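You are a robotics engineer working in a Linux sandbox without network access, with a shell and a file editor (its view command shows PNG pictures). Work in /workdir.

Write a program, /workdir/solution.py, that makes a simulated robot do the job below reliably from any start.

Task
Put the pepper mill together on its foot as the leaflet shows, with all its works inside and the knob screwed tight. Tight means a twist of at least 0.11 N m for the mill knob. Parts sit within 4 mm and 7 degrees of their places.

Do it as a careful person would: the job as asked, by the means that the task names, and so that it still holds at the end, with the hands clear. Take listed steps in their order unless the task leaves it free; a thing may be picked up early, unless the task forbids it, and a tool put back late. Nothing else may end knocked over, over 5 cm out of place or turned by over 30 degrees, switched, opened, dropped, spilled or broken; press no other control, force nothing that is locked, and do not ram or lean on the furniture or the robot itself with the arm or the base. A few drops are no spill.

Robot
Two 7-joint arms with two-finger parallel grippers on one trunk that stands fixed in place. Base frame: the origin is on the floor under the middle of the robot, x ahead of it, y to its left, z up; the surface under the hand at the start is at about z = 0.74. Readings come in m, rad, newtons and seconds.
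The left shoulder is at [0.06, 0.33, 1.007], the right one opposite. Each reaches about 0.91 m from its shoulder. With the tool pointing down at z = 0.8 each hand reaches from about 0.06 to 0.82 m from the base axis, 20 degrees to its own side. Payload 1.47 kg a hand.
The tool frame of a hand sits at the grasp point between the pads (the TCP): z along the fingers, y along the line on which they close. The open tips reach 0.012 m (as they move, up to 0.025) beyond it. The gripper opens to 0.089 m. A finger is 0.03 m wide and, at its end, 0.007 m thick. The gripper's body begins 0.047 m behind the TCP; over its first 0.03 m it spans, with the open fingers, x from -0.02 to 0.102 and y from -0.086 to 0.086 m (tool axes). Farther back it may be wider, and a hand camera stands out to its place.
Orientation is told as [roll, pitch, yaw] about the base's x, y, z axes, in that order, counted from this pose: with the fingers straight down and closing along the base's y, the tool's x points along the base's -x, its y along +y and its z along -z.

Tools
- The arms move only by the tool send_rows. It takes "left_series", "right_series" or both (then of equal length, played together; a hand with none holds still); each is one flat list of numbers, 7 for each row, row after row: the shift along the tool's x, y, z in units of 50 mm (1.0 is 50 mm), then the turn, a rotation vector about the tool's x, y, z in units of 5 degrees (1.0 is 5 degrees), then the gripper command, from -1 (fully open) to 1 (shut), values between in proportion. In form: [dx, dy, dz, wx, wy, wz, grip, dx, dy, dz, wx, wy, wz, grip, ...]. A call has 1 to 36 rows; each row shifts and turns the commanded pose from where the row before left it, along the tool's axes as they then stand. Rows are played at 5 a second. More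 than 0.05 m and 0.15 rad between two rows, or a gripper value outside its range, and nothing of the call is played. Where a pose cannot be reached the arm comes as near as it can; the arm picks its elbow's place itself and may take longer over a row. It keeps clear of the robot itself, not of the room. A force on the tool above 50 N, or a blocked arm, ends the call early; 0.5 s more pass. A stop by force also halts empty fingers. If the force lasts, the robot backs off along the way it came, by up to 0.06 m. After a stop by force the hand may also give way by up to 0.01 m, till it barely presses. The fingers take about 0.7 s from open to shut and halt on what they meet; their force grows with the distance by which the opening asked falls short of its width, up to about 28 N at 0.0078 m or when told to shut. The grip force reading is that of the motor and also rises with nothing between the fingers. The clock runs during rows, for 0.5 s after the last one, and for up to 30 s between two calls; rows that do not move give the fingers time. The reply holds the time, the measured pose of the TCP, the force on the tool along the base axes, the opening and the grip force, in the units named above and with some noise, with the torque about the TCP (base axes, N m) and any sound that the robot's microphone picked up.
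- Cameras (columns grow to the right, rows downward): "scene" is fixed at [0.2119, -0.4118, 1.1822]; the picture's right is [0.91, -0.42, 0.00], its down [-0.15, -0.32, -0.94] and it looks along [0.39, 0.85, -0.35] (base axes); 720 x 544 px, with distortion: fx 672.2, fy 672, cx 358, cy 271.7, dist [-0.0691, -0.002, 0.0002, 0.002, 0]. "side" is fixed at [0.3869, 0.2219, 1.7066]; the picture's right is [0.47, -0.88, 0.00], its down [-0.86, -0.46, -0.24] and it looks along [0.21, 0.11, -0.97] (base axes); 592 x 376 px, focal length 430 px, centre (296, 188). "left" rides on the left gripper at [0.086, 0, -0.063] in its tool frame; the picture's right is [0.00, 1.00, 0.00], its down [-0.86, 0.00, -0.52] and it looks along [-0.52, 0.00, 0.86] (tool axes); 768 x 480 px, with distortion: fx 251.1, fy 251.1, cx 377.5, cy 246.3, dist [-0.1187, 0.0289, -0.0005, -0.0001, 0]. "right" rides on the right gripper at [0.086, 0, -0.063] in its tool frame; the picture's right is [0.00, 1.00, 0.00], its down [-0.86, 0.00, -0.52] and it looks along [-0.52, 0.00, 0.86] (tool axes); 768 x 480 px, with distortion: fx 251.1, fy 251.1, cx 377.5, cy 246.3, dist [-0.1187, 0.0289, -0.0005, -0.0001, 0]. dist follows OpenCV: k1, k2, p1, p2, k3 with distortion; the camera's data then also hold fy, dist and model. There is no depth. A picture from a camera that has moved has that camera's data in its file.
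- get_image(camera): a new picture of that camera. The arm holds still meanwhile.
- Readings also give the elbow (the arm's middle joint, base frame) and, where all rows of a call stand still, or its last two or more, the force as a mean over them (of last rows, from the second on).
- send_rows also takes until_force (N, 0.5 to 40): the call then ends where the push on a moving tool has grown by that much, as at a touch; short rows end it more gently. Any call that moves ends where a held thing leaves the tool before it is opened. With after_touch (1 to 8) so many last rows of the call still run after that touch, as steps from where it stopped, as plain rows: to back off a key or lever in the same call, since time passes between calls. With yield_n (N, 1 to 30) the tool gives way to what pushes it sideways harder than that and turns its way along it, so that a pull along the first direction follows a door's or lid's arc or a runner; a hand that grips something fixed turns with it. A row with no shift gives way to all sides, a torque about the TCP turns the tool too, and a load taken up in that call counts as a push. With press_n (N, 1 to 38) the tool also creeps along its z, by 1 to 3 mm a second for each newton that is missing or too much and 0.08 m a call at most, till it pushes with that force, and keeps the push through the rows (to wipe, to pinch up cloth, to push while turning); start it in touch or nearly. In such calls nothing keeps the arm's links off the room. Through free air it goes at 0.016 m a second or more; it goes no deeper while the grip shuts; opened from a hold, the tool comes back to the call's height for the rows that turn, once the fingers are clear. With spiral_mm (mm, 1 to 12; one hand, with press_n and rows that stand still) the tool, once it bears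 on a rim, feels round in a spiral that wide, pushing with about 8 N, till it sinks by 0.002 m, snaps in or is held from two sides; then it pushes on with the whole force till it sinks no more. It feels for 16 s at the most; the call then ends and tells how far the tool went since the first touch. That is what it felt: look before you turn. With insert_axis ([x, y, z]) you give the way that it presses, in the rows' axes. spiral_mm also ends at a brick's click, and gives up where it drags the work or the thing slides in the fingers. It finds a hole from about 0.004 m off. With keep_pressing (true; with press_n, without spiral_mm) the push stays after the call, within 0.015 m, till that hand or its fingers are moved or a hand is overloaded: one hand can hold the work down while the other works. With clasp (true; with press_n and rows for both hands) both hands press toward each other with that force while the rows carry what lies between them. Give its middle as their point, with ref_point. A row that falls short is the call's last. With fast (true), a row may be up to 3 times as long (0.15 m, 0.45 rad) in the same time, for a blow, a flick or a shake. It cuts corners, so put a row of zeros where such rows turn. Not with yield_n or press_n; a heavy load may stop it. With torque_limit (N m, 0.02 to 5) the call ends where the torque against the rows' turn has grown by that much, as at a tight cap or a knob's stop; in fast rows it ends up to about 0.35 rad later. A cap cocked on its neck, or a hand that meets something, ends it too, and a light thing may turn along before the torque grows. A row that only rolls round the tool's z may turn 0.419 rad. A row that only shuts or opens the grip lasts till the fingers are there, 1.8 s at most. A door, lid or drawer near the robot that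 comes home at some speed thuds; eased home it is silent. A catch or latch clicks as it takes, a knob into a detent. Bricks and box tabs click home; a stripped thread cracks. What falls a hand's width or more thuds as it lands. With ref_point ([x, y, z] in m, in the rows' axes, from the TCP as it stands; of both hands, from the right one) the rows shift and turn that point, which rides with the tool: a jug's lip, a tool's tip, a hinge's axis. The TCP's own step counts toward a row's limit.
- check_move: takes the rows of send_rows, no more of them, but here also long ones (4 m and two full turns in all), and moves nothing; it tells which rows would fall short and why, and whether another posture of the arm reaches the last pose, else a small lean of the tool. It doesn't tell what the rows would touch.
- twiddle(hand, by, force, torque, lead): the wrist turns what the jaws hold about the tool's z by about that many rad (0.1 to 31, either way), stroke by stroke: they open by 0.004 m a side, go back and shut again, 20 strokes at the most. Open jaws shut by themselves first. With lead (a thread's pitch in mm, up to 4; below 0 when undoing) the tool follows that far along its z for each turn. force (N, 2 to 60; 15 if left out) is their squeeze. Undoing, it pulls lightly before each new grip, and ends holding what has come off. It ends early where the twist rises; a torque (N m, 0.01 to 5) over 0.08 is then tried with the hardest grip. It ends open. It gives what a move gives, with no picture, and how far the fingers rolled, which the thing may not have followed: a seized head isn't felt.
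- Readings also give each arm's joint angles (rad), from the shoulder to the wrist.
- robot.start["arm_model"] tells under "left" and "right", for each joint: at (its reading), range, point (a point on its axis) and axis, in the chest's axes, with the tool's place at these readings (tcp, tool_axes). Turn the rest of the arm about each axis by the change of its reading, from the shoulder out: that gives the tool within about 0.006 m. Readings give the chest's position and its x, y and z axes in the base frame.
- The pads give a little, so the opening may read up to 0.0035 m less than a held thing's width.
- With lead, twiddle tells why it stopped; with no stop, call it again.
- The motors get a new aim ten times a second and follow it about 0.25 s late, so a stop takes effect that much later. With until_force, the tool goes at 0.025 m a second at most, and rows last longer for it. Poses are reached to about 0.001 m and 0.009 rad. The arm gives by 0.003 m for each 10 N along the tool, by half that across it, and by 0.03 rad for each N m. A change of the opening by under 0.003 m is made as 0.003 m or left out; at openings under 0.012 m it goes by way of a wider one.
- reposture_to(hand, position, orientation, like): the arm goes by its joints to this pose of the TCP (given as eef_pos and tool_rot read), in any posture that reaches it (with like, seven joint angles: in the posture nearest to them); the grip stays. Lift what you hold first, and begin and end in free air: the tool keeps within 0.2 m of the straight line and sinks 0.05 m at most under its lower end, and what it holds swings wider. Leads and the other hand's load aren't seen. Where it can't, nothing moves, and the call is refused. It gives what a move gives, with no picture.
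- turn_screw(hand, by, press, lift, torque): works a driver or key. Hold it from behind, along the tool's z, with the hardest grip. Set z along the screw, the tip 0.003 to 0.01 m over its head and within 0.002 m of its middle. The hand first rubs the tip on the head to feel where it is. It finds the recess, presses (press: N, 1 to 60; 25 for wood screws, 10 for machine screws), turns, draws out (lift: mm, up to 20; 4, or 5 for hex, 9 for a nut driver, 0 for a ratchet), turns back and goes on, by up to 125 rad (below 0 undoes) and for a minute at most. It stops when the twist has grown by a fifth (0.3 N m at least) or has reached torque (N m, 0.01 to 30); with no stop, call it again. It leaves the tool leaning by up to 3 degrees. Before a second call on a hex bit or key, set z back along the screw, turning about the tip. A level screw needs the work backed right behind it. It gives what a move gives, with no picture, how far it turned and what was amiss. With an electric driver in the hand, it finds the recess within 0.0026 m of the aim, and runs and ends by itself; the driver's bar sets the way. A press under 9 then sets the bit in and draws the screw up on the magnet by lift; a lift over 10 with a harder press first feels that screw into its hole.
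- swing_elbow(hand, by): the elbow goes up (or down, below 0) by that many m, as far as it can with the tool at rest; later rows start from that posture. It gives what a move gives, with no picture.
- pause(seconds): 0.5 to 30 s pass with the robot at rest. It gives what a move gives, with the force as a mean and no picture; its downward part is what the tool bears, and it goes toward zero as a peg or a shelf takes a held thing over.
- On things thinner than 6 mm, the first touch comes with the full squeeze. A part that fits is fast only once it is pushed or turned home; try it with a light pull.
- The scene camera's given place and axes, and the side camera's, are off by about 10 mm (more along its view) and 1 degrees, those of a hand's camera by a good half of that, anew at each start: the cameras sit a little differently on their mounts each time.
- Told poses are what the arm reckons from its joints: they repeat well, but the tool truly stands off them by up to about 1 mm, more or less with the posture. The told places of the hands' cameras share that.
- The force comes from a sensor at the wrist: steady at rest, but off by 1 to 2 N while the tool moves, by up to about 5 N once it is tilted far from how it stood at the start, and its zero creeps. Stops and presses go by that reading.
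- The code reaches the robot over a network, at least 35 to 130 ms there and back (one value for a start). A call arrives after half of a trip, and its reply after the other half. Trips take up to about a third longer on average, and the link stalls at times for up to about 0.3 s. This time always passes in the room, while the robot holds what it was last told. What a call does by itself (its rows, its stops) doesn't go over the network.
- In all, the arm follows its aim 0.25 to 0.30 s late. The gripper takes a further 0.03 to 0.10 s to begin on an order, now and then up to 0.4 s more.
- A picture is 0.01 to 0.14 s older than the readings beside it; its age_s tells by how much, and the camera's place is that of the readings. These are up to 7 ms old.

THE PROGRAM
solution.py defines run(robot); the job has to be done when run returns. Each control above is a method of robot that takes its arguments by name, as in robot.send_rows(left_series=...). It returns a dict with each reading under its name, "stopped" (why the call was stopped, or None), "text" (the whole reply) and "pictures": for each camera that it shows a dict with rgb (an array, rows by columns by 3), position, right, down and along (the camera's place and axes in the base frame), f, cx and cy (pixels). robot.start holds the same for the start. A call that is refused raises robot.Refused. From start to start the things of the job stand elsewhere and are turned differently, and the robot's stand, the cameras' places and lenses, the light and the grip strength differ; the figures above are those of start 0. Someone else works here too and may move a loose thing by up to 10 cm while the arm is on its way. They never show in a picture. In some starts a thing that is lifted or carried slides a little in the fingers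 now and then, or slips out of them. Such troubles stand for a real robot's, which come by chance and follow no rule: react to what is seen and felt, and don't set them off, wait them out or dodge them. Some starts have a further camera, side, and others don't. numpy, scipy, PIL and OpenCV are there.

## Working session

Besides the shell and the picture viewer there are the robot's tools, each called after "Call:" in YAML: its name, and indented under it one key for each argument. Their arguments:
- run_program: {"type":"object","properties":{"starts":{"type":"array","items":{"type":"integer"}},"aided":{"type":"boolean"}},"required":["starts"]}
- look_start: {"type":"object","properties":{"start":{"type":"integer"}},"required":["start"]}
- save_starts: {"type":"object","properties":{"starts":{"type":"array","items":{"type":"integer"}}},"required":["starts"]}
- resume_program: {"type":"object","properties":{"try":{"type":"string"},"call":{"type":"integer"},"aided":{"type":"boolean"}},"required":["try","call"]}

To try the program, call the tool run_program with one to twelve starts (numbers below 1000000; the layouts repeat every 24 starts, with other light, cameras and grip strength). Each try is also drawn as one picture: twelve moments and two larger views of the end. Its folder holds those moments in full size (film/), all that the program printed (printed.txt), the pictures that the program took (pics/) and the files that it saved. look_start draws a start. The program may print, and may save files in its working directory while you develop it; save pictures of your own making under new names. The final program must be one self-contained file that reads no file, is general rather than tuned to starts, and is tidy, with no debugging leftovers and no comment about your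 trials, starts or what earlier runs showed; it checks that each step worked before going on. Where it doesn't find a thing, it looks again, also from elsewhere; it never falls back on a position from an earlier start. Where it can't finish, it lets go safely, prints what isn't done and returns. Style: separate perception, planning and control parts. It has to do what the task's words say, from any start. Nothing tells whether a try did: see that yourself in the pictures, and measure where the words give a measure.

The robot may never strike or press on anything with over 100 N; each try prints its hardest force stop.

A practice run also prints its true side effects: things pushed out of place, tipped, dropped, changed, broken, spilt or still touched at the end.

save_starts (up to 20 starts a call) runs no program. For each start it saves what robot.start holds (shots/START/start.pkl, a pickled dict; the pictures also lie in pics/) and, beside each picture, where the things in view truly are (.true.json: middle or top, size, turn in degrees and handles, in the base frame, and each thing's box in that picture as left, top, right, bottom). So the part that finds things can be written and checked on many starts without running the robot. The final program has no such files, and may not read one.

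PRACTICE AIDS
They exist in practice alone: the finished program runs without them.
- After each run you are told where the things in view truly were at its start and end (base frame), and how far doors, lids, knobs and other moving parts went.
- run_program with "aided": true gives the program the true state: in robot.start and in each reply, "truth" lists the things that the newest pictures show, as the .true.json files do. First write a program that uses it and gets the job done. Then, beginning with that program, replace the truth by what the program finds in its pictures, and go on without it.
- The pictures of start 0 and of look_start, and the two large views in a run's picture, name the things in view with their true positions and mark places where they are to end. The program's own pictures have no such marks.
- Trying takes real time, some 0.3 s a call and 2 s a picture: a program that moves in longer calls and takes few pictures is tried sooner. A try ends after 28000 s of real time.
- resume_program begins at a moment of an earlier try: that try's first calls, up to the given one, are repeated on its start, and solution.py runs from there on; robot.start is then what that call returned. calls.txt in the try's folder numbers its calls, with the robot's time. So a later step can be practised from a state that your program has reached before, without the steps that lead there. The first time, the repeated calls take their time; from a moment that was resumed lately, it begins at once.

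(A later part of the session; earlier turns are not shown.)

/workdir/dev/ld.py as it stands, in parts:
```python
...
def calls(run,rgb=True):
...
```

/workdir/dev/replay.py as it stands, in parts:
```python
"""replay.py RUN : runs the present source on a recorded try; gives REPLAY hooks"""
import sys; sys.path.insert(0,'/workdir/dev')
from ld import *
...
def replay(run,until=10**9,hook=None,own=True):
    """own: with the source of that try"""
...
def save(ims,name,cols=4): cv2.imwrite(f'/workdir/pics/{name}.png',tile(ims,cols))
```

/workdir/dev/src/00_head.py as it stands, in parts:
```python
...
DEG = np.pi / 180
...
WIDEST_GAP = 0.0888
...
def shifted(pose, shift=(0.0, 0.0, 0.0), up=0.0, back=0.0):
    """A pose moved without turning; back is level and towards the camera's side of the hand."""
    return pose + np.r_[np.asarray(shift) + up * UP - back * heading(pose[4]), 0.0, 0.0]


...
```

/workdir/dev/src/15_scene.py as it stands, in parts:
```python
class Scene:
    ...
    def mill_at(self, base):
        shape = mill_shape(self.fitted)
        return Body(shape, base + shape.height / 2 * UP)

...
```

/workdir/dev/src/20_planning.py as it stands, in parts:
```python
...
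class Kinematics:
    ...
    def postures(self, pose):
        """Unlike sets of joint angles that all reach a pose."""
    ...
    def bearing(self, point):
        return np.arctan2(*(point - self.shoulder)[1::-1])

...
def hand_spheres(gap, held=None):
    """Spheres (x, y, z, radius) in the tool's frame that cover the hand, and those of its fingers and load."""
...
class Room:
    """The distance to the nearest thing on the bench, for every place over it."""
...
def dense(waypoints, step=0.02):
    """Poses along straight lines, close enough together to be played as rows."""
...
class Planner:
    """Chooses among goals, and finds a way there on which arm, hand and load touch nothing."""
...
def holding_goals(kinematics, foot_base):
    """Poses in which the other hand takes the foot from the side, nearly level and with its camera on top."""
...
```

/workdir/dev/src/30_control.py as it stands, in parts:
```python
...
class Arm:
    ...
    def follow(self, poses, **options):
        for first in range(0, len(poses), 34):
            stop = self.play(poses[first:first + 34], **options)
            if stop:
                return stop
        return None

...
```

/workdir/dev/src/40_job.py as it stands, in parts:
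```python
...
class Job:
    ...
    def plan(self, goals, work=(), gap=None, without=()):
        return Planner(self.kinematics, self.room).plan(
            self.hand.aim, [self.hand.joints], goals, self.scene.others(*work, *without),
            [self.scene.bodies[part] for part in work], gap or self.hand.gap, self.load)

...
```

```bash
cd /workdir; cat > /tmp/a.py <<'E'
import sys; sys.path.insert(0,'/workdir/dev')
from replay import *
J,V,R=replay('018_start0',245); K=J.helper_kinematics; room=J.room; pl=Planner(K,room); hand,fing=hand_spheres(WIDEST_GAP)
room=Room(room.bench,room.top,np.zeros(room.top.shape)); pl=Planner(K,room)
q0=np.array([-0.3,-0.5,0.0,2.1,0,1.45,2.6]); print(J.helper.joints)
for y in (-0.04,0.05,0.15,0.22,0.30):
  base=np.array([0.525,y,0.74]); mill=J.scene.mill_at(base)
  ready=shifted(np.r_[base[:2],1.04,-80*DEG,K.bearing(base)-np.pi-15*DEG],back=-0.04)
  ps=K.postures(ready); ps=ps[np.argsort(np.abs(ps-J.helper.joints).sum(1))]
  for q in ps[:14]:
    p=pl.plan(ready,[q],holding_goals(K,base),[],[mill],WIDEST_GAP)
    if p:
        tr,e,arm=K.follow(q,np.vstack([p.route,dense(p.goal.poses)])[None]); print(y,len(ps),q,'%.1f'%p.cost,np.degrees(p.goal.poses[0][4]).round(),tr[0,-1],arm[0,-1,:2,:3].ravel())
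E
python3 /tmp/a.py
```

```text
the right hand cannot reach the foot
replay: End('end')
[-0.22 -0.37 -0.36  2.14 -0.13  1.35 -2.63]
-0.04 32 [-0.62 -0.85  1.27  2.43 -3.05  0.26 -2.41] 2.0 -158.0 [-1.22 -1.25  2.16  2.35 -2.58  0.84 -2.28] [ 0.   -0.05  1.07  0.28 -0.08  0.86]
-0.04 32 [ 0.77  0.09  0.13  2.65  0.69 -1.08 -0.27] 2.4 -190.0 [ 0.97  1.19  0.06  1.86  1.19 -1.41 -0.11] [ 0.22 -0.09  1.07  0.27  0.01  0.73]
-0.04 32 [ 1.41  0.1  -0.52  2.66  0.68 -1.04 -0.21] 0.6 -182.0 [ 1.33  1.2  -0.33  2.05  1.17 -1.14  0.2 ] [ 0.15 -0.05  1.07  0.26 -0.05  0.73]
-0.04 32 [-0.85 -0.67  1.53  2.74  0.25 -0.78  0.56] 1.0 -166.0 [-1.41 -1.51  2.34  2.33  0.73 -0.99  0.99] [ 0.05 -0.03  0.99  0.29 -0.16  0.77]
-0.04 32 [-0.41  1.04  1.62  2.51  0.6  -1.66 -1.15] 3.3 -142.0 [-0.59  1.71  0.94  2.36 -0.5  -1.21 -1.29] [ 0.32 -0.45  0.94  0.28 -0.14  0.79]
-0.04 32 [-0.97 -0.28  1.79  2.69  0.58 -0.93  0.03] 0.8 -166.0 [-1.6  -1.36  2.49  2.29  0.75 -1.13  0.76] [ 0.1  -0.04  1.03  0.28 -0.15  0.75]
-0.04 32 [ 2.56  0.76 -1.92  2.43 -2.94  0.27 -2.6 ] 1.6 -150.0 [ 1.71  1.05 -0.88  2.43 -2.78  1.14 -2.41] [ 0.06 -0.06  1.12  0.29 -0.12  0.86]
-0.04 32 [ 0.59 -0.3   0.09  2.55 -2.45  0.59  2.64] 0.7 -198.0 [ 0.76  0.77  0.23  2.1  -1.88  1.45  2.82] [ 0.23 -0.16  1.18  0.29  0.01  0.88]
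-0.04 32 [ 2.16  0.27 -1.33  2.69  0.59 -0.93  0.01] 0.8 -166.0 [ 1.54  1.35 -0.65  2.29  0.75 -1.14  0.75] [ 0.1  -0.04  1.03  0.28 -0.15  0.75]
0.05 29 [-0.61 -0.48  1.33  2.3  -2.69  0.35 -3.05] 3.2 -143.0 [-1.56 -0.94  2.38  2.26 -2.87  1.1  -2.59] [ 0.09 -0.07  1.15  0.31 -0.06  0.87]
0.05 29 [ 1.07  0.21 -0.1   2.47  0.65 -1.   -0.26] 0.8 -183.0 [ 1.2   1.26 -0.1   1.63  1.28 -1.23 -0.22] [ 0.17 -0.06  1.05  0.26  0.08  0.74]
0.05 29 [-0.2   1.04  1.54  2.33  0.56 -1.55 -1.19] 3.6 -143.0 [-0.15  1.58  0.92  2.12 -0.31 -1.37 -1.06] [ 0.36 -0.33  0.97  0.28 -0.05  0.77]
0.05 29 [ 1.68  0.27 -0.75  2.5   0.6  -0.92 -0.09] 0.7 -159.0 [ 1.39  1.26 -0.49  2.08  0.69 -1.18  0.46] [ 0.14 -0.05  1.05  0.29 -0.08  0.74]
0.05 29 [ 2.48  0.58 -1.77  2.28 -2.79  0.31 -2.87] 1.6 -151.0 [ 1.75  1.05 -0.86  2.2  -2.65  0.91 -2.55] [ 0.05 -0.06  1.12  0.29 -0.03  0.87]
0.05 29 [-0.99 -0.6   1.77  2.55  0.31 -0.77  0.43] 0.9 -151.0 [-1.59 -1.43  2.38  2.15  0.51 -1.18  0.83] [ 0.1  -0.04  1.01  0.33 -0.13  0.76]
0.05 29 [-0.95 -0.8   1.62  2.57  0.08 -0.74  0.77] 1.0 -151.0 [-1.46 -1.56  2.26  2.18  0.51 -1.1   1.03] [ 0.07 -0.03  0.98  0.33 -0.13  0.77]
0.05 29 [-1.16 -0.39  2.03  2.52  0.51 -0.85  0.11] 0.8 -159.0 [-1.6  -1.34  2.5   2.11  0.71 -1.08  0.62] [ 0.1  -0.04  1.03  0.3  -0.09  0.75]
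0.05 29 [ 2.41  0.81 -1.71  2.25 -3.05  0.26 -2.4 ] 2.1 -159.0 [ 2.    1.39 -1.08  2.08 -2.45  0.53 -2.33] [-0.02 -0.04  1.03  0.28  0.01  0.86]
0.05 29 [ 1.95  0.37 -1.07  2.52  0.52 -0.86  0.08] 0.7 -159.0 [ 1.53  1.33 -0.63  2.11  0.71 -1.09  0.61] [ 0.1  -0.04  1.04  0.3  -0.09  0.75]
0.05 29 [-1.45 -0.27  2.37  2.5   0.59 -0.92 -0.08] 0.7 -159.0 [-1.74 -1.26  2.64  2.08  0.69 -1.17  0.46] [ 0.13 -0.05  1.05  0.29 -0.08  0.74]
0.15 28 [-0.96 -0.49  1.74  2.05 -2.68  0.32 -3.05] 2.3 -144.0 [-1.48 -1.07  2.35  1.95 -2.69  0.82 -2.65] [ 0.07 -0.05  1.11  0.31  0.04  0.87]
0.15 28 [ 1.03  0.37  0.03  2.21  0.65 -0.93 -0.34] 0.8 -168.0 [ 1.18  1.32 -0.04  1.46  1.05 -1.17 -0.3 ] [ 0.18 -0.06  1.03  0.26  0.12  0.74]
0.15 28 [ 0.7   0.4   0.41  2.19  0.68 -1.   -0.49] 2.0 -168.0 [ 1.    1.34  0.21  1.43  0.89 -1.3  -0.43] [ 0.21 -0.07  1.02  0.26  0.13  0.74]
0.15 28 [ 1.33  0.38 -0.32  2.23  0.62 -0.87 -0.21] 0.7 -152.0 [ 1.22  1.24 -0.25  1.78  0.63 -1.15  0.12] [ 0.17 -0.06  1.05  0.3   0.02  0.73]
0.15 28 [ 0.42  0.49  0.75  2.16  0.68 -1.08 -0.64] 3.2 -144.0 [ 0.56  1.28  0.44  1.79  0.14 -1.35 -0.44] [ 0.3  -0.15  1.04  0.29  0.02  0.74]
0.15 28 [ 0.2   0.65  1.05  2.13  0.66 -1.19 -0.84] 3.7 -144.0 [ 0.42  1.37  0.63  1.79  0.06 -1.36 -0.62] [ 0.32 -0.18  1.03  0.29  0.03  0.75]
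0.15 28 [ 2.18  0.49 -1.41  2.05 -2.68  0.32 -3.05] 2.3 -144.0 [ 1.67  1.07 -0.79  1.95 -2.69  0.82 -2.65] [ 0.07 -0.05  1.11  0.31  0.04  0.87]
0.15 28 [ 0.03  1.1   1.47  2.06  0.52 -1.43 -1.29] 3.7 -136.0 [ 0.06  1.62  0.98  1.87 -0.26 -1.21 -1.06] [ 0.35 -0.27  0.96  0.29  0.02  0.77]
0.15 28 [ 2.21  0.71 -1.48  2.01 -2.9   0.25 -2.64] 1.9 -144.0 [ 1.79  1.21 -0.93  1.93 -2.67  0.74 -2.48] [ 0.04 -0.04  1.08  0.3   0.05  0.87]
0.15 28 [ 1.72  0.47 -0.78  2.27  0.52 -0.78  0.04] 0.8 -144.0 [ 1.36  1.31 -0.53  1.87  0.44 -1.14  0.46] [ 0.15 -0.05  1.04  0.33 -0.03  0.74]
0.15 28 [-1.13 -0.71  1.92  2.31  0.25 -0.69  0.53] 0.9 -144.0 [-1.57 -1.46  2.35  1.9   0.48 -1.03  0.77] [ 0.1  -0.03  1.    0.35 -0.05  0.75]
0.15 28 [-1.05 -1.02  1.62  2.32 -0.17 -0.68  1.15] 1.4 -144.0 [-1.36 -1.73  2.07  1.96  0.44 -0.9   1.21] [ 0.04 -0.04  0.94  0.36 -0.06  0.78]
0.22 31 [-1.2  -0.57  1.98  1.83 -2.66  0.26 -3.05] 2.8 -140.0 [-1.55 -1.12  2.41  1.72 -2.7   0.73 -2.72] [ 0.09 -0.05  1.1   0.32  0.09  0.88]
0.22 31 [ 1.19  0.5  -0.12  2.    0.66 -0.82 -0.33] 0.8 -148.0 [ 1.14  1.31 -0.11  1.51  0.61 -1.07 -0.09] [ 0.19 -0.06  1.03  0.3   0.09  0.73]
0.22 31 [ 0.94  0.51  0.21  1.98  0.69 -0.89 -0.49] 0.9 -156.0 [ 1.09  1.37  0.08  1.33  0.79 -1.12 -0.37] [ 0.19 -0.06  1.01  0.27  0.14  0.74]
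0.22 31 [ 1.48  0.53 -0.47  2.04  0.6  -0.75 -0.13] 0.8 -148.0 [ 1.33  1.34 -0.36  1.55  0.69 -0.97  0.11] [ 0.15 -0.05  1.02  0.31  0.07  0.73]
0.22 31 [ 1.95  0.57 -1.16  1.83 -2.66  0.26 -3.05] 2.8 -140.0 [ 1.59  1.12 -0.73  1.73 -2.7   0.73 -2.72] [ 0.09 -0.05  1.1   0.32  0.09  0.88]
0.22 31 [ 0.22  1.09  1.37  1.84  0.53 -1.3  -1.3 ] 2.3 -140.0 [ 0.37  1.62  0.97  1.55 -0.08 -1.21 -0.99] [ 0.32 -0.19  0.96  0.29  0.1   0.77]
0.22 31 [ 0.21  1.38  1.63  1.81  0.38 -1.42 -1.61] 2.4 -140.0 [ 0.26  1.82  1.23  1.57 -0.21 -1.18 -1.29] [ 0.32 -0.21  0.92  0.28  0.11  0.79]
0.22 31 [ 2.07  0.85 -1.35  1.78 -3.04  0.17 -2.4 ] 3.1 -140.0 [ 1.81  1.38 -1.02  1.68 -2.67  0.58 -2.37] [ 0.03 -0.03  1.03  0.31  0.11  0.86]
0.22 31 [ 1.83  0.7  -0.98  2.09  0.37 -0.64  0.34] 1.0 -148.0 [ 1.59  1.49 -0.74  1.62  0.75 -0.79  0.49] [ 0.09 -0.03  0.99  0.32  0.05  0.74]
0.22 31 [-1.3  -0.7   2.15  2.09  0.36 -0.64  0.35] 1.0 -148.0 [-1.54 -1.5   2.39  1.62  0.75 -0.78  0.51] [ 0.09 -0.03  0.99  0.32  0.05  0.74]
0.22 31 [-2.71 -0.71 -2.25  1.91  0.67 -1.09 -0.88] 2.0 -140.0 [-2.57 -1.41 -2.55  1.55  0.1  -1.21 -0.61] [ 0.29 -0.14  1.01  0.3   0.09  0.75]
0.3 27 [ 1.26  0.67 -0.16  1.7   0.72 -0.69 -0.4 ] 1.0 -144.0 [ 1.2   1.48 -0.15  1.09  0.73 -0.86 -0.25] [ 0.17 -0.06  0.98  0.3   0.16  0.74]
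0.3 27 [ 0.95  0.7   0.3   1.65  0.76 -0.82 -0.69] 1.0 -144.0 [ 1.03  1.5   0.2   1.04  0.56 -0.95 -0.49] [ 0.2  -0.07  0.98  0.29  0.18  0.74]
0.3 27 [ 1.75  0.72 -1.    1.52 -2.6   0.15 -3.05] 3.0 -136.0 [ 1.49  1.22 -0.67  1.4  -2.67  0.59 -2.83] [ 0.12 -0.04  1.07  0.34  0.15  0.88]
0.3 27 [-1.31 -0.86  2.    1.47 -2.84  0.09 -2.66] 3.2 -136.0 [-1.53 -1.35  2.26  1.36 -2.64  0.5  -2.62] [ 0.09 -0.04  1.04  0.33  0.16  0.87]
0.3 27 [ 0.54  0.95  1.    1.56  0.66 -1.05 -1.15] 1.3 -136.0 [ 0.67  1.58  0.77  1.18  0.06 -1.   -0.8 ] [ 0.27 -0.12  0.97  0.3   0.16  0.76]
0.3 27 [ 1.82  0.84 -1.12  1.48 -2.8   0.1  -2.72] 3.0 -136.0 [ 1.6   1.32 -0.85  1.37 -2.64  0.52 -2.65] [ 0.09 -0.04  1.04  0.33  0.16  0.87]
0.3 27 [-1.39 -0.72  2.14  1.52 -2.6   0.15 -3.05] 3.0 -136.0 [-1.66 -1.22  2.47  1.4  -2.67  0.59 -2.83] [ 0.12 -0.04  1.07  0.34  0.15  0.88]
0.3 27 [ 1.58  0.74 -0.64  1.78  0.56 -0.58  0.01] 1.1 -144.0 [ 1.42  1.54 -0.55  1.17  0.87 -0.71  0.07] [ 0.13 -0.04  0.97  0.31  0.14  0.73]
0.3 27 [ 0.42  1.28  1.47  1.5   0.45 -1.22 -1.56] 1.7 -136.0 [ 0.53  1.79  1.2   1.19 -0.14 -0.99 -1.18] [ 0.28 -0.14  0.93  0.29  0.17  0.78]
0.3 27 [-1.27 -0.94  1.94  1.45 -3.05  0.07 -2.35] 4.0 -136.0 [-1.44 -1.49  2.08  1.33 -2.63  0.42 -2.4 ] [ 0.07 -0.03  1.    0.32  0.17  0.86]
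0.3 27 [-1.29 -0.99  1.94  1.85  0.   -0.49  0.91] 1.5 -136.0 [-1.55 -1.72  2.07  1.39  0.48 -0.66  0.95] [ 0.1  -0.04  0.94  0.38  0.08  0.76]
```

View /workdir/start0/pics/000_side.png

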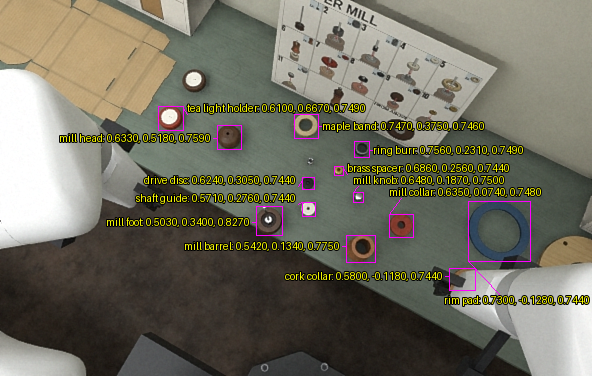

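```bash
cd /workdir; ls runs/009_start1/film; cat > /tmp/a.py <<'E'
import sys; sys.path.insert(0,'/workdir/dev')
from replay import *
import glob
ims=[cv2.imread(f) for f in sorted(glob.glob('runs/010_start1/film/*'))[-1:]]
C=calls('018_start0'); P=[c[2]['pictures']['left']['rgb'][:,:,::-1] for c in C if c[0]=='get_image']
print(len(P)); save([ims[0],P[3],P[4],P[5]],'a',2)
E
python3 /tmp/a.py
```

```text
00_188s.png
01_210s.png
02_221s.png
03_245s.png
04_251s.png
05_254s.png
06_254s.png
07_256s.png
08_258s.png
09_260s.png
10_262s.png
11_263s.png
76
```

View /workdir/pics/a.png

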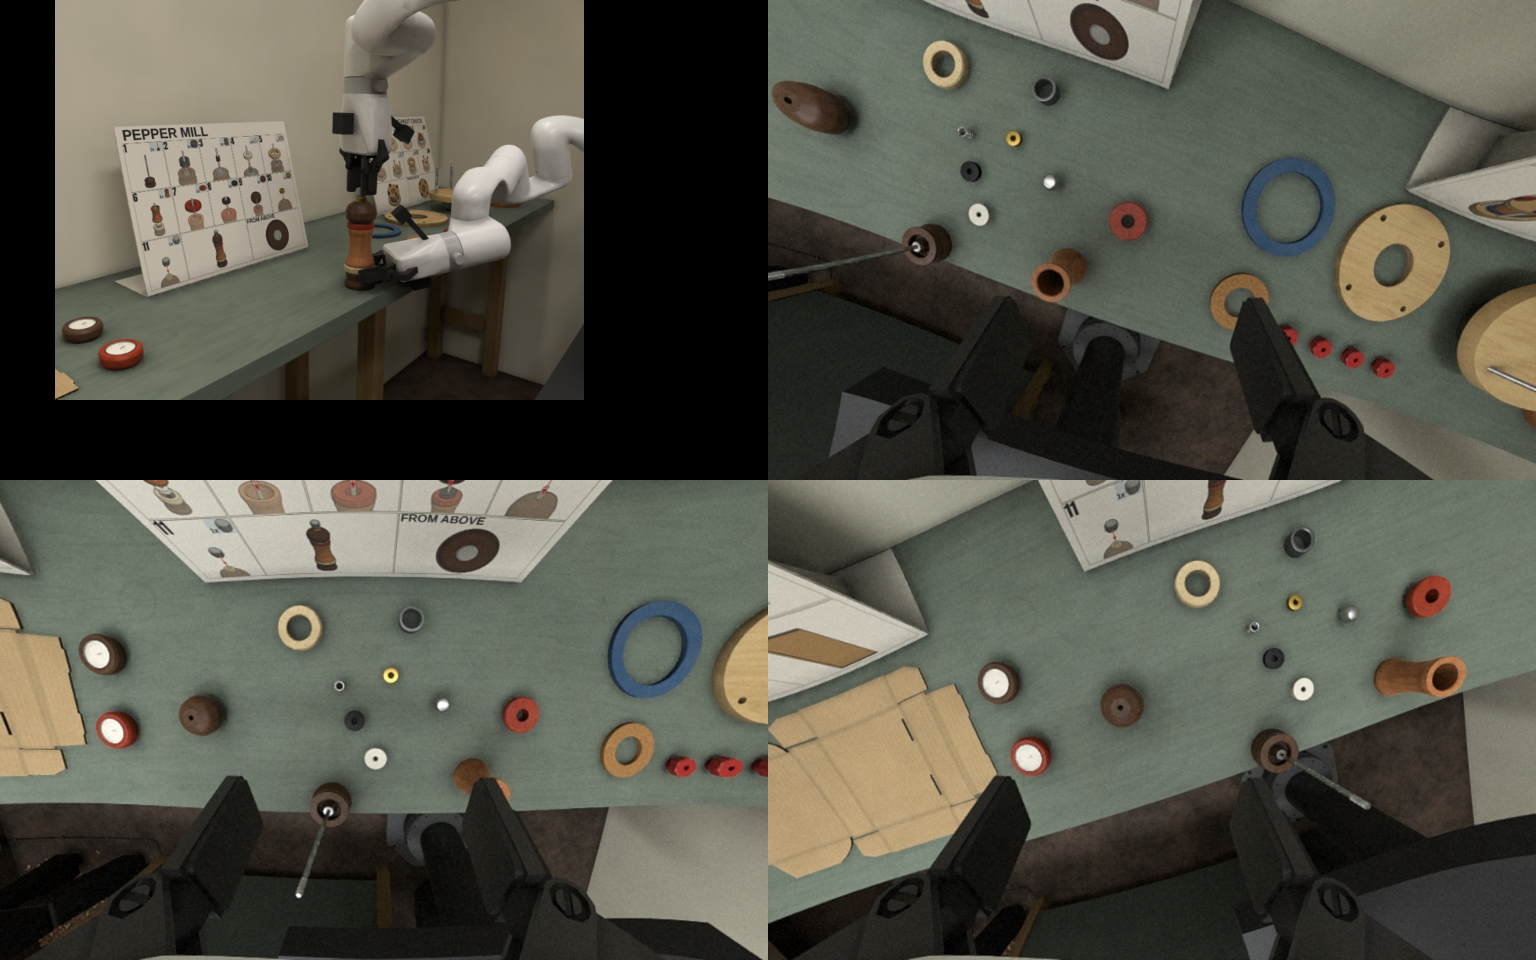

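```bash
cd /workdir; ls; ls dev dev/src runs; wc -l dev/src/*; cat dev/build.sh; cat dev/src/00_head.py dev/src/05_parts.py
```

```text
dev
pics
runs
shots
solution.py
start0
dev:
build.sh
cal0.py
cal1.pkl
cal1.py
cal13.pkl
camerr.py
core0.py
ed.py
fitprof.py
found13.pkl
kin0.py
ld.py
lib0.py
m1.png
mkresume.py
ov.py
plansim.py
prof.py
rec.py
replay.py
s1.py
src
u.py
world13.pkl

dev/src:
00_head.py
05_parts.py
10_perception.py
15_scene.py
20_planning.py
30_control.py
40_job.py

runs:
003_start1
004_start1
005_start1
006_start1
007_start1
008_start1
009_start1
010_start1
011_start2
012_start2
013_start0
013_start10
013_start11
013_start12
013_start13
013_start3
013_start4
013_start5
013_start6
013_start7
013_start8
013_start9
014_start0
015_start0
016_start0
017_start0
018_start0
  172 dev/src/00_head.py
   57 dev/src/05_parts.py
  332 dev/src/10_perception.py
   43 dev/src/15_scene.py
  351 dev/src/20_planning.py
  116 dev/src/30_control.py
  242 dev/src/40_job.py
 1313 total
cd /workdir; cat dev/src/*.py > solution.py; [ "$1" = final ] || cat dev/rec.py >> solution.py; python3 -c "import solution"
"""Puts a pepper mill together on its foot and screws the knob tight.

The left hand looks, fetches the parts and threads them on the shaft. The right hand holds the foot
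while the knob is turned. Lengths are in metres and angles in radians, in the base frame.

A pose is (x, y, z, lean, yaw) of a TCP whose jaws close level. With a lean of 0 the fingers point
down; above 0 they point along the yaw with the camera underneath, below 0 against it with the
camera on top. The yaw is never wrapped, because the wrist cannot turn for ever.
"""
import itertools
from dataclasses import dataclass, replace
from functools import cached_property

import cv2
import numpy as np
from scipy import ndimage
from scipy.optimize import least_squares, linear_sum_assignment
from scipy.spatial.transform import Rotation

MM = 1e-3
DEG = np.pi / 180
UP = np.array([0.0, 0.0, 1.0])
TOOL_DOWN = np.diag([-1.0, 1.0, -1.0])
WIDEST_GAP = 0.0888
FINGER_HALF_WIDTH = 0.015
CAMERA_PLACE = np.array([0.0862, 0.0, -0.0632])
BENCH_SPAN = ((0.35, 1.05), (-0.4, 0.9))
CELL = 6 * MM


class Trouble(Exception):
    """A step did not work out."""


# ======================================================================================
# Geometry
# ======================================================================================

def unit(vectors):
    return vectors / np.maximum(np.linalg.norm(vectors, axis=-1, keepdims=True), 1e-12)


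def turn(rotation_vector):
    return Rotation.from_rotvec(rotation_vector).as_matrix()


def wrapped(angle):
    return (angle + np.pi) % (2 * np.pi) - np.pi


def heading(yaw):
    return np.stack([np.cos(yaw), np.sin(yaw), np.zeros_like(yaw)], -1)


def tool_axes(poses):
    """The tool's x, y and z as the columns of a matrix, for one pose or many."""
    lean, ahead = poses[..., 3:4], heading(poses[..., 4])
    return np.stack([-np.cos(lean) * ahead - np.sin(lean) * UP, heading(poses[..., 4] + np.pi / 2),
                     np.sin(lean) * ahead - np.cos(lean) * UP], -1)


def pose_placing(tool_point, point, lean, yaw):
    """The pose that brings a point of the tool to a point of the room."""
    pose = np.array([0.0, 0.0, 0.0, lean, yaw])
    pose[:3] = point - tool_axes(pose) @ tool_point
    return pose


def shifted(pose, shift=(0.0, 0.0, 0.0), up=0.0, back=0.0):
    """A pose moved without turning; back is level and towards the camera's side of the hand."""
    return pose + np.r_[np.asarray(shift) + up * UP - back * heading(pose[4]), 0.0, 0.0]


def fingertip(gap):
    """How far the fingers reach beyond the TCP at an opening; they swing on a parallel linkage."""
    return np.sqrt(0.055 ** 2 - (gap / 2 - 0.0089) ** 2) - 0.030


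class Lathe:
    """A turned shape: closed (radius, height) profiles, each listed counter-clockwise."""

    def __init__(self, *profiles):
        self.profiles = [np.asarray(profile, float) for profile in profiles]
        self.start = np.vstack(self.profiles)
        self.end = np.vstack([np.roll(profile, -1, 0) for profile in self.profiles])
        before = np.vstack([np.roll(profile, 1, 0) for profile in self.profiles])
        self.normal = unit((self.end - self.start)[:, ::-1] * [1, -1])
        self.normal_before = unit((self.start - before)[:, ::-1] * [1, -1])
        self.radius, self.height = self.start.max(0)

    @cached_property
    def surface(self):
        """Points spread evenly over the surface, and their normals."""
        index = np.arange(600)
        area = np.linalg.norm(self.end - self.start, axis=1) * (self.start + self.end)[:, 0]
        segment = np.searchsorted(np.cumsum(area) / area.sum(), (index + 0.5) / len(index))
        share, outward = (0.15 + 0.7 * (index * 0.7549 % 1))[:, None], heading(index * 2.39996)
        place = self.start[segment] * (1 - share) + self.end[segment] * share
        return [pair[:, :1] * outward + pair[:, 1:] * UP for pair in (place, self.normal[segment])]

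    def contour(self, eye, spacing):
        """Points and tangents of the outlines and creases that face an eye, in the shape's frame."""
        far, bearing = np.hypot(*eye[:2]), np.arctan2(eye[1], eye[0])
        points, tangents = [np.zeros((0, 3))], [np.zeros((0, 3))]
        for start, end, normal, before in zip(self.start, self.end, self.normal, self.normal_before):
            if start[0] > 0:
                count = int(np.clip(2 * np.pi * start[0] / spacing, 16, 96))
                angles = (np.arange(count) + 0.5) * 2 * np.pi / count
                sight = np.stack([far * np.cos(angles) - start[0], np.full(count, eye[2] - start[1])], 1)
                front, front_before = sight @ normal > 0, sight @ before > 0
                angles = angles[(front != front_before) | (front & (normal @ before < 0.5))] + bearing
                points.append(start[0] * heading(angles) + start[1] * UP)
                tangents.append(heading(angles + np.pi / 2))
            grazing = normal @ start - normal[1] * eye[2]
            if start[0] + end[0] > 0 and abs(grazing) < abs(normal[0]) * far:
                count = max(1, round(np.linalg.norm(end - start) / spacing))
                line = start + (end - start) * ((np.arange(count) + 0.5) / count)[:, None]
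                for angle in bearing + np.array([-1, 1]) * np.arccos(grazing / (normal[0] * far)):
                    plane = np.array([heading(angle), UP])
                    points.append(line @ plane)
                    tangents.append(np.tile(unit(end - start) @ plane, (count, 1)))
        return np.vstack(points), np.vstack(tangents)

    def hits(self, points, ways, skip):
        """How far each ray goes, beyond skip, until it meets the shape; inf for a miss."""
        (outward, upward), level = self.normal.T, (self.normal * self.start).sum(1)
        (x, y, z), (dx, dy, dz) = points.T[:, :, None], ways.T[:, :, None]
        rest, fall, span = level - upward * z, -upward * dz, self.end - self.start
        a = outward ** 2 * (dx * dx + dy * dy) - fall ** 2
        b = outward ** 2 * (x * dx + y * dy) - rest * fall
        c = outward ** 2 * (x * x + y * y) - rest ** 2
        nearest = np.full(a.shape, np.inf)
        with np.errstate(all='ignore'):
            root = np.where(outward == 0, 0, np.sqrt(b * b - a * c))
            for length in ((-b - root) / a, (-b + root) / a):
                radius = np.hypot(x + length * dx, y + length * dy) - self.start[:, 0]
                height = z + length * dz - self.start[:, 1]
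                share = (radius * span[:, 0] + height * span[:, 1]) / (span ** 2).sum(1)
                met = (np.abs(share - 0.5) <= 0.5) & (np.abs(radius * outward + height * upward) < 1e-6)
                nearest = np.where(met & (length > skip) & (length < nearest), length, nearest)
        return nearest.min(1)


class Body:
    """A turned shape somewhere in the room, given by its middle and the direction of its axis."""

    def __init__(self, shape, middle, axis=UP):
        self.shape, self.middle, self.axis = shape, np.array(middle, float), unit(np.array(axis, float))
        self.base = self.middle - self.axis * shape.height / 2
        across = unit(np.cross(np.eye(3)[np.argmin(np.abs(self.axis))], self.axis))
        self.axes = np.stack([across, np.cross(self.axis, across), self.axis], 1)

    def moved(self, twist):
        """Shifted by the first three numbers and turned about its middle by the last three."""
        return Body(self.shape, self.middle + twist[:3], turn(twist[3:]) @ self.axis)

    def carried(self, tcp, tool):
        """In the room, for a body given in the tool's frame."""
        return Body(self.shape, tcp + tool @ self.middle, tool @ self.axis)

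    def in_tool(self, tcp, tool):
        return Body(self.shape, (self.middle - tcp) @ tool, self.axis @ tool)

    def hides(self, points, eye):
        sight = eye - points
        length, ways = np.linalg.norm(sight, axis=1), unit(sight)
        hidden = (np.linalg.norm(np.cross(self.middle - points, ways), axis=1)
                  < np.hypot(self.shape.radius, self.shape.height / 2))
        hidden[hidden] = self.shape.hits((points[hidden] - self.base) @ self.axes, ways[hidden] @ self.axes,
                                         skip=1.5 * MM) < length[hidden]
        return hidden


# ======================================================================================
# The mill's parts
# ======================================================================================

@dataclass(frozen=True, eq=False)
class Part:
    name: str
    shape: Lathe
    colour: tuple  # logarithm of its red, green and blue over the bench's
    seat: float  # height of its underside over the bench in the finished mill
    grip_height: float  # where the fingers end, over its underside
    grip_width: float
    leans: tuple  # of the hand, such that it keeps clear of the shaft down to the seat
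    reversible: bool = False


def profile(*corners):
    return Lathe(np.array(corners) * MM)


def ring(bore, outside, height):
    return profile((bore, 0), (outside, 0), (outside, height), (bore, height))


SLANT = 38 * DEG
FOOT = Part('foot', profile((0, 0), (27.2, 0), (28.8, 3), (29, 9), (25, 17), (26.5, 23), (27.2, 30), (17, 30), (17, 20),
                            (10, 20), (7, 34), (2.7, 34), (2.7, 175), (0, 175)),
            (-0.42, -0.65, -0.70), 0, 135 * MM, 5.5 * MM, (SLANT,))
STACK = (
    Part('ring burr', ring(11.7, 15.7, 18), (-0.50, -0.52, -0.48), 20 * MM, 11 * MM, 31.8 * MM, (SLANT,), True),
    Part('spring', ring(4.2, 6.2, 16), (-0.06, -0.11, -0.04), 34 * MM, 6 * MM, 13.7 * MM, (SLANT,), True),
    Part('shaft guide', ring(3.3, 15.3, 9), (0.58, 0.50, 0.54), 50 * MM, 1.5 * MM, 30.7 * MM, (SLANT,), True),
    Part('maple band', ring(16.5, 28.1, 12), (0.45, 0.29, 0.16), 30 * MM, 2 * MM, 56.2 * MM, (SLANT,), True),
    Part('barrel', profile((16.3, 0), (26.9, 0), (27.5, 4), (25.4, 10.6), (21.7, 22.6), (20.2, 36), (20.6, 50),
                           (23.5, 63.6), (23.9, 70), (16.3, 70)),
         (-0.14, -0.55, -0.78), 42 * MM, 45 * MM, 47.4 * MM, (SLANT,)),
    Part('collar', profile((9, 0), (15.3, 0), (15.3, 6), (25.1, 6), (25.1, 16), (9, 16)),
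         (0.19, -0.56, -0.68), 106 * MM, 7.5 * MM, 50.3 * MM, (SLANT,)),
    Part('drive disc', ring(4.3, 13.8, 8), (-0.74, -0.79, -0.69), 122 * MM, 1.5 * MM, 28.1 * MM, (0, SLANT), True),
    Part('head', profile((15, 0), (21.5, 0), (27, 8), (28.2, 18), (25.8, 27.5), (21.4, 33.2), (12, 38), (3.5, 38),
                         (3.5, 9), (15, 9)),
         (-0.28, -0.57, -0.68), 122 * MM, 6 * MM, 56.2 * MM, (0, SLANT)),
    Part('brass spacer', ring(3.3, 9.8, 8), (0.22, 0.02, -0.45), 160 * MM, 1.5 * MM, 20 * MM, (0, SLANT), True),
)
KNOB = Part('knob', profile((0, 0), (9.4, 0), (10.8, 3), (10.5, 15.7), (8.3, 19.5), (0, 19.5)),
            (0.04, 0.01, 0.04), 168 * MM, 4 * MM, 21.8 * MM, (0,))
PARTS = (FOOT, *STACK, KNOB)
SHAFT_TOP = FOOT.shape.height
THREAD_PITCH = 1 * MM
LEAST_TWIST, AIMED_TWIST = 0.11, 0.15


def mill_shape(parts):
    """The foot with these parts on their seats."""
    return Lathe(*(part.shape.profiles[0] + [0, part.seat] for part in (FOOT, *parts)))
```

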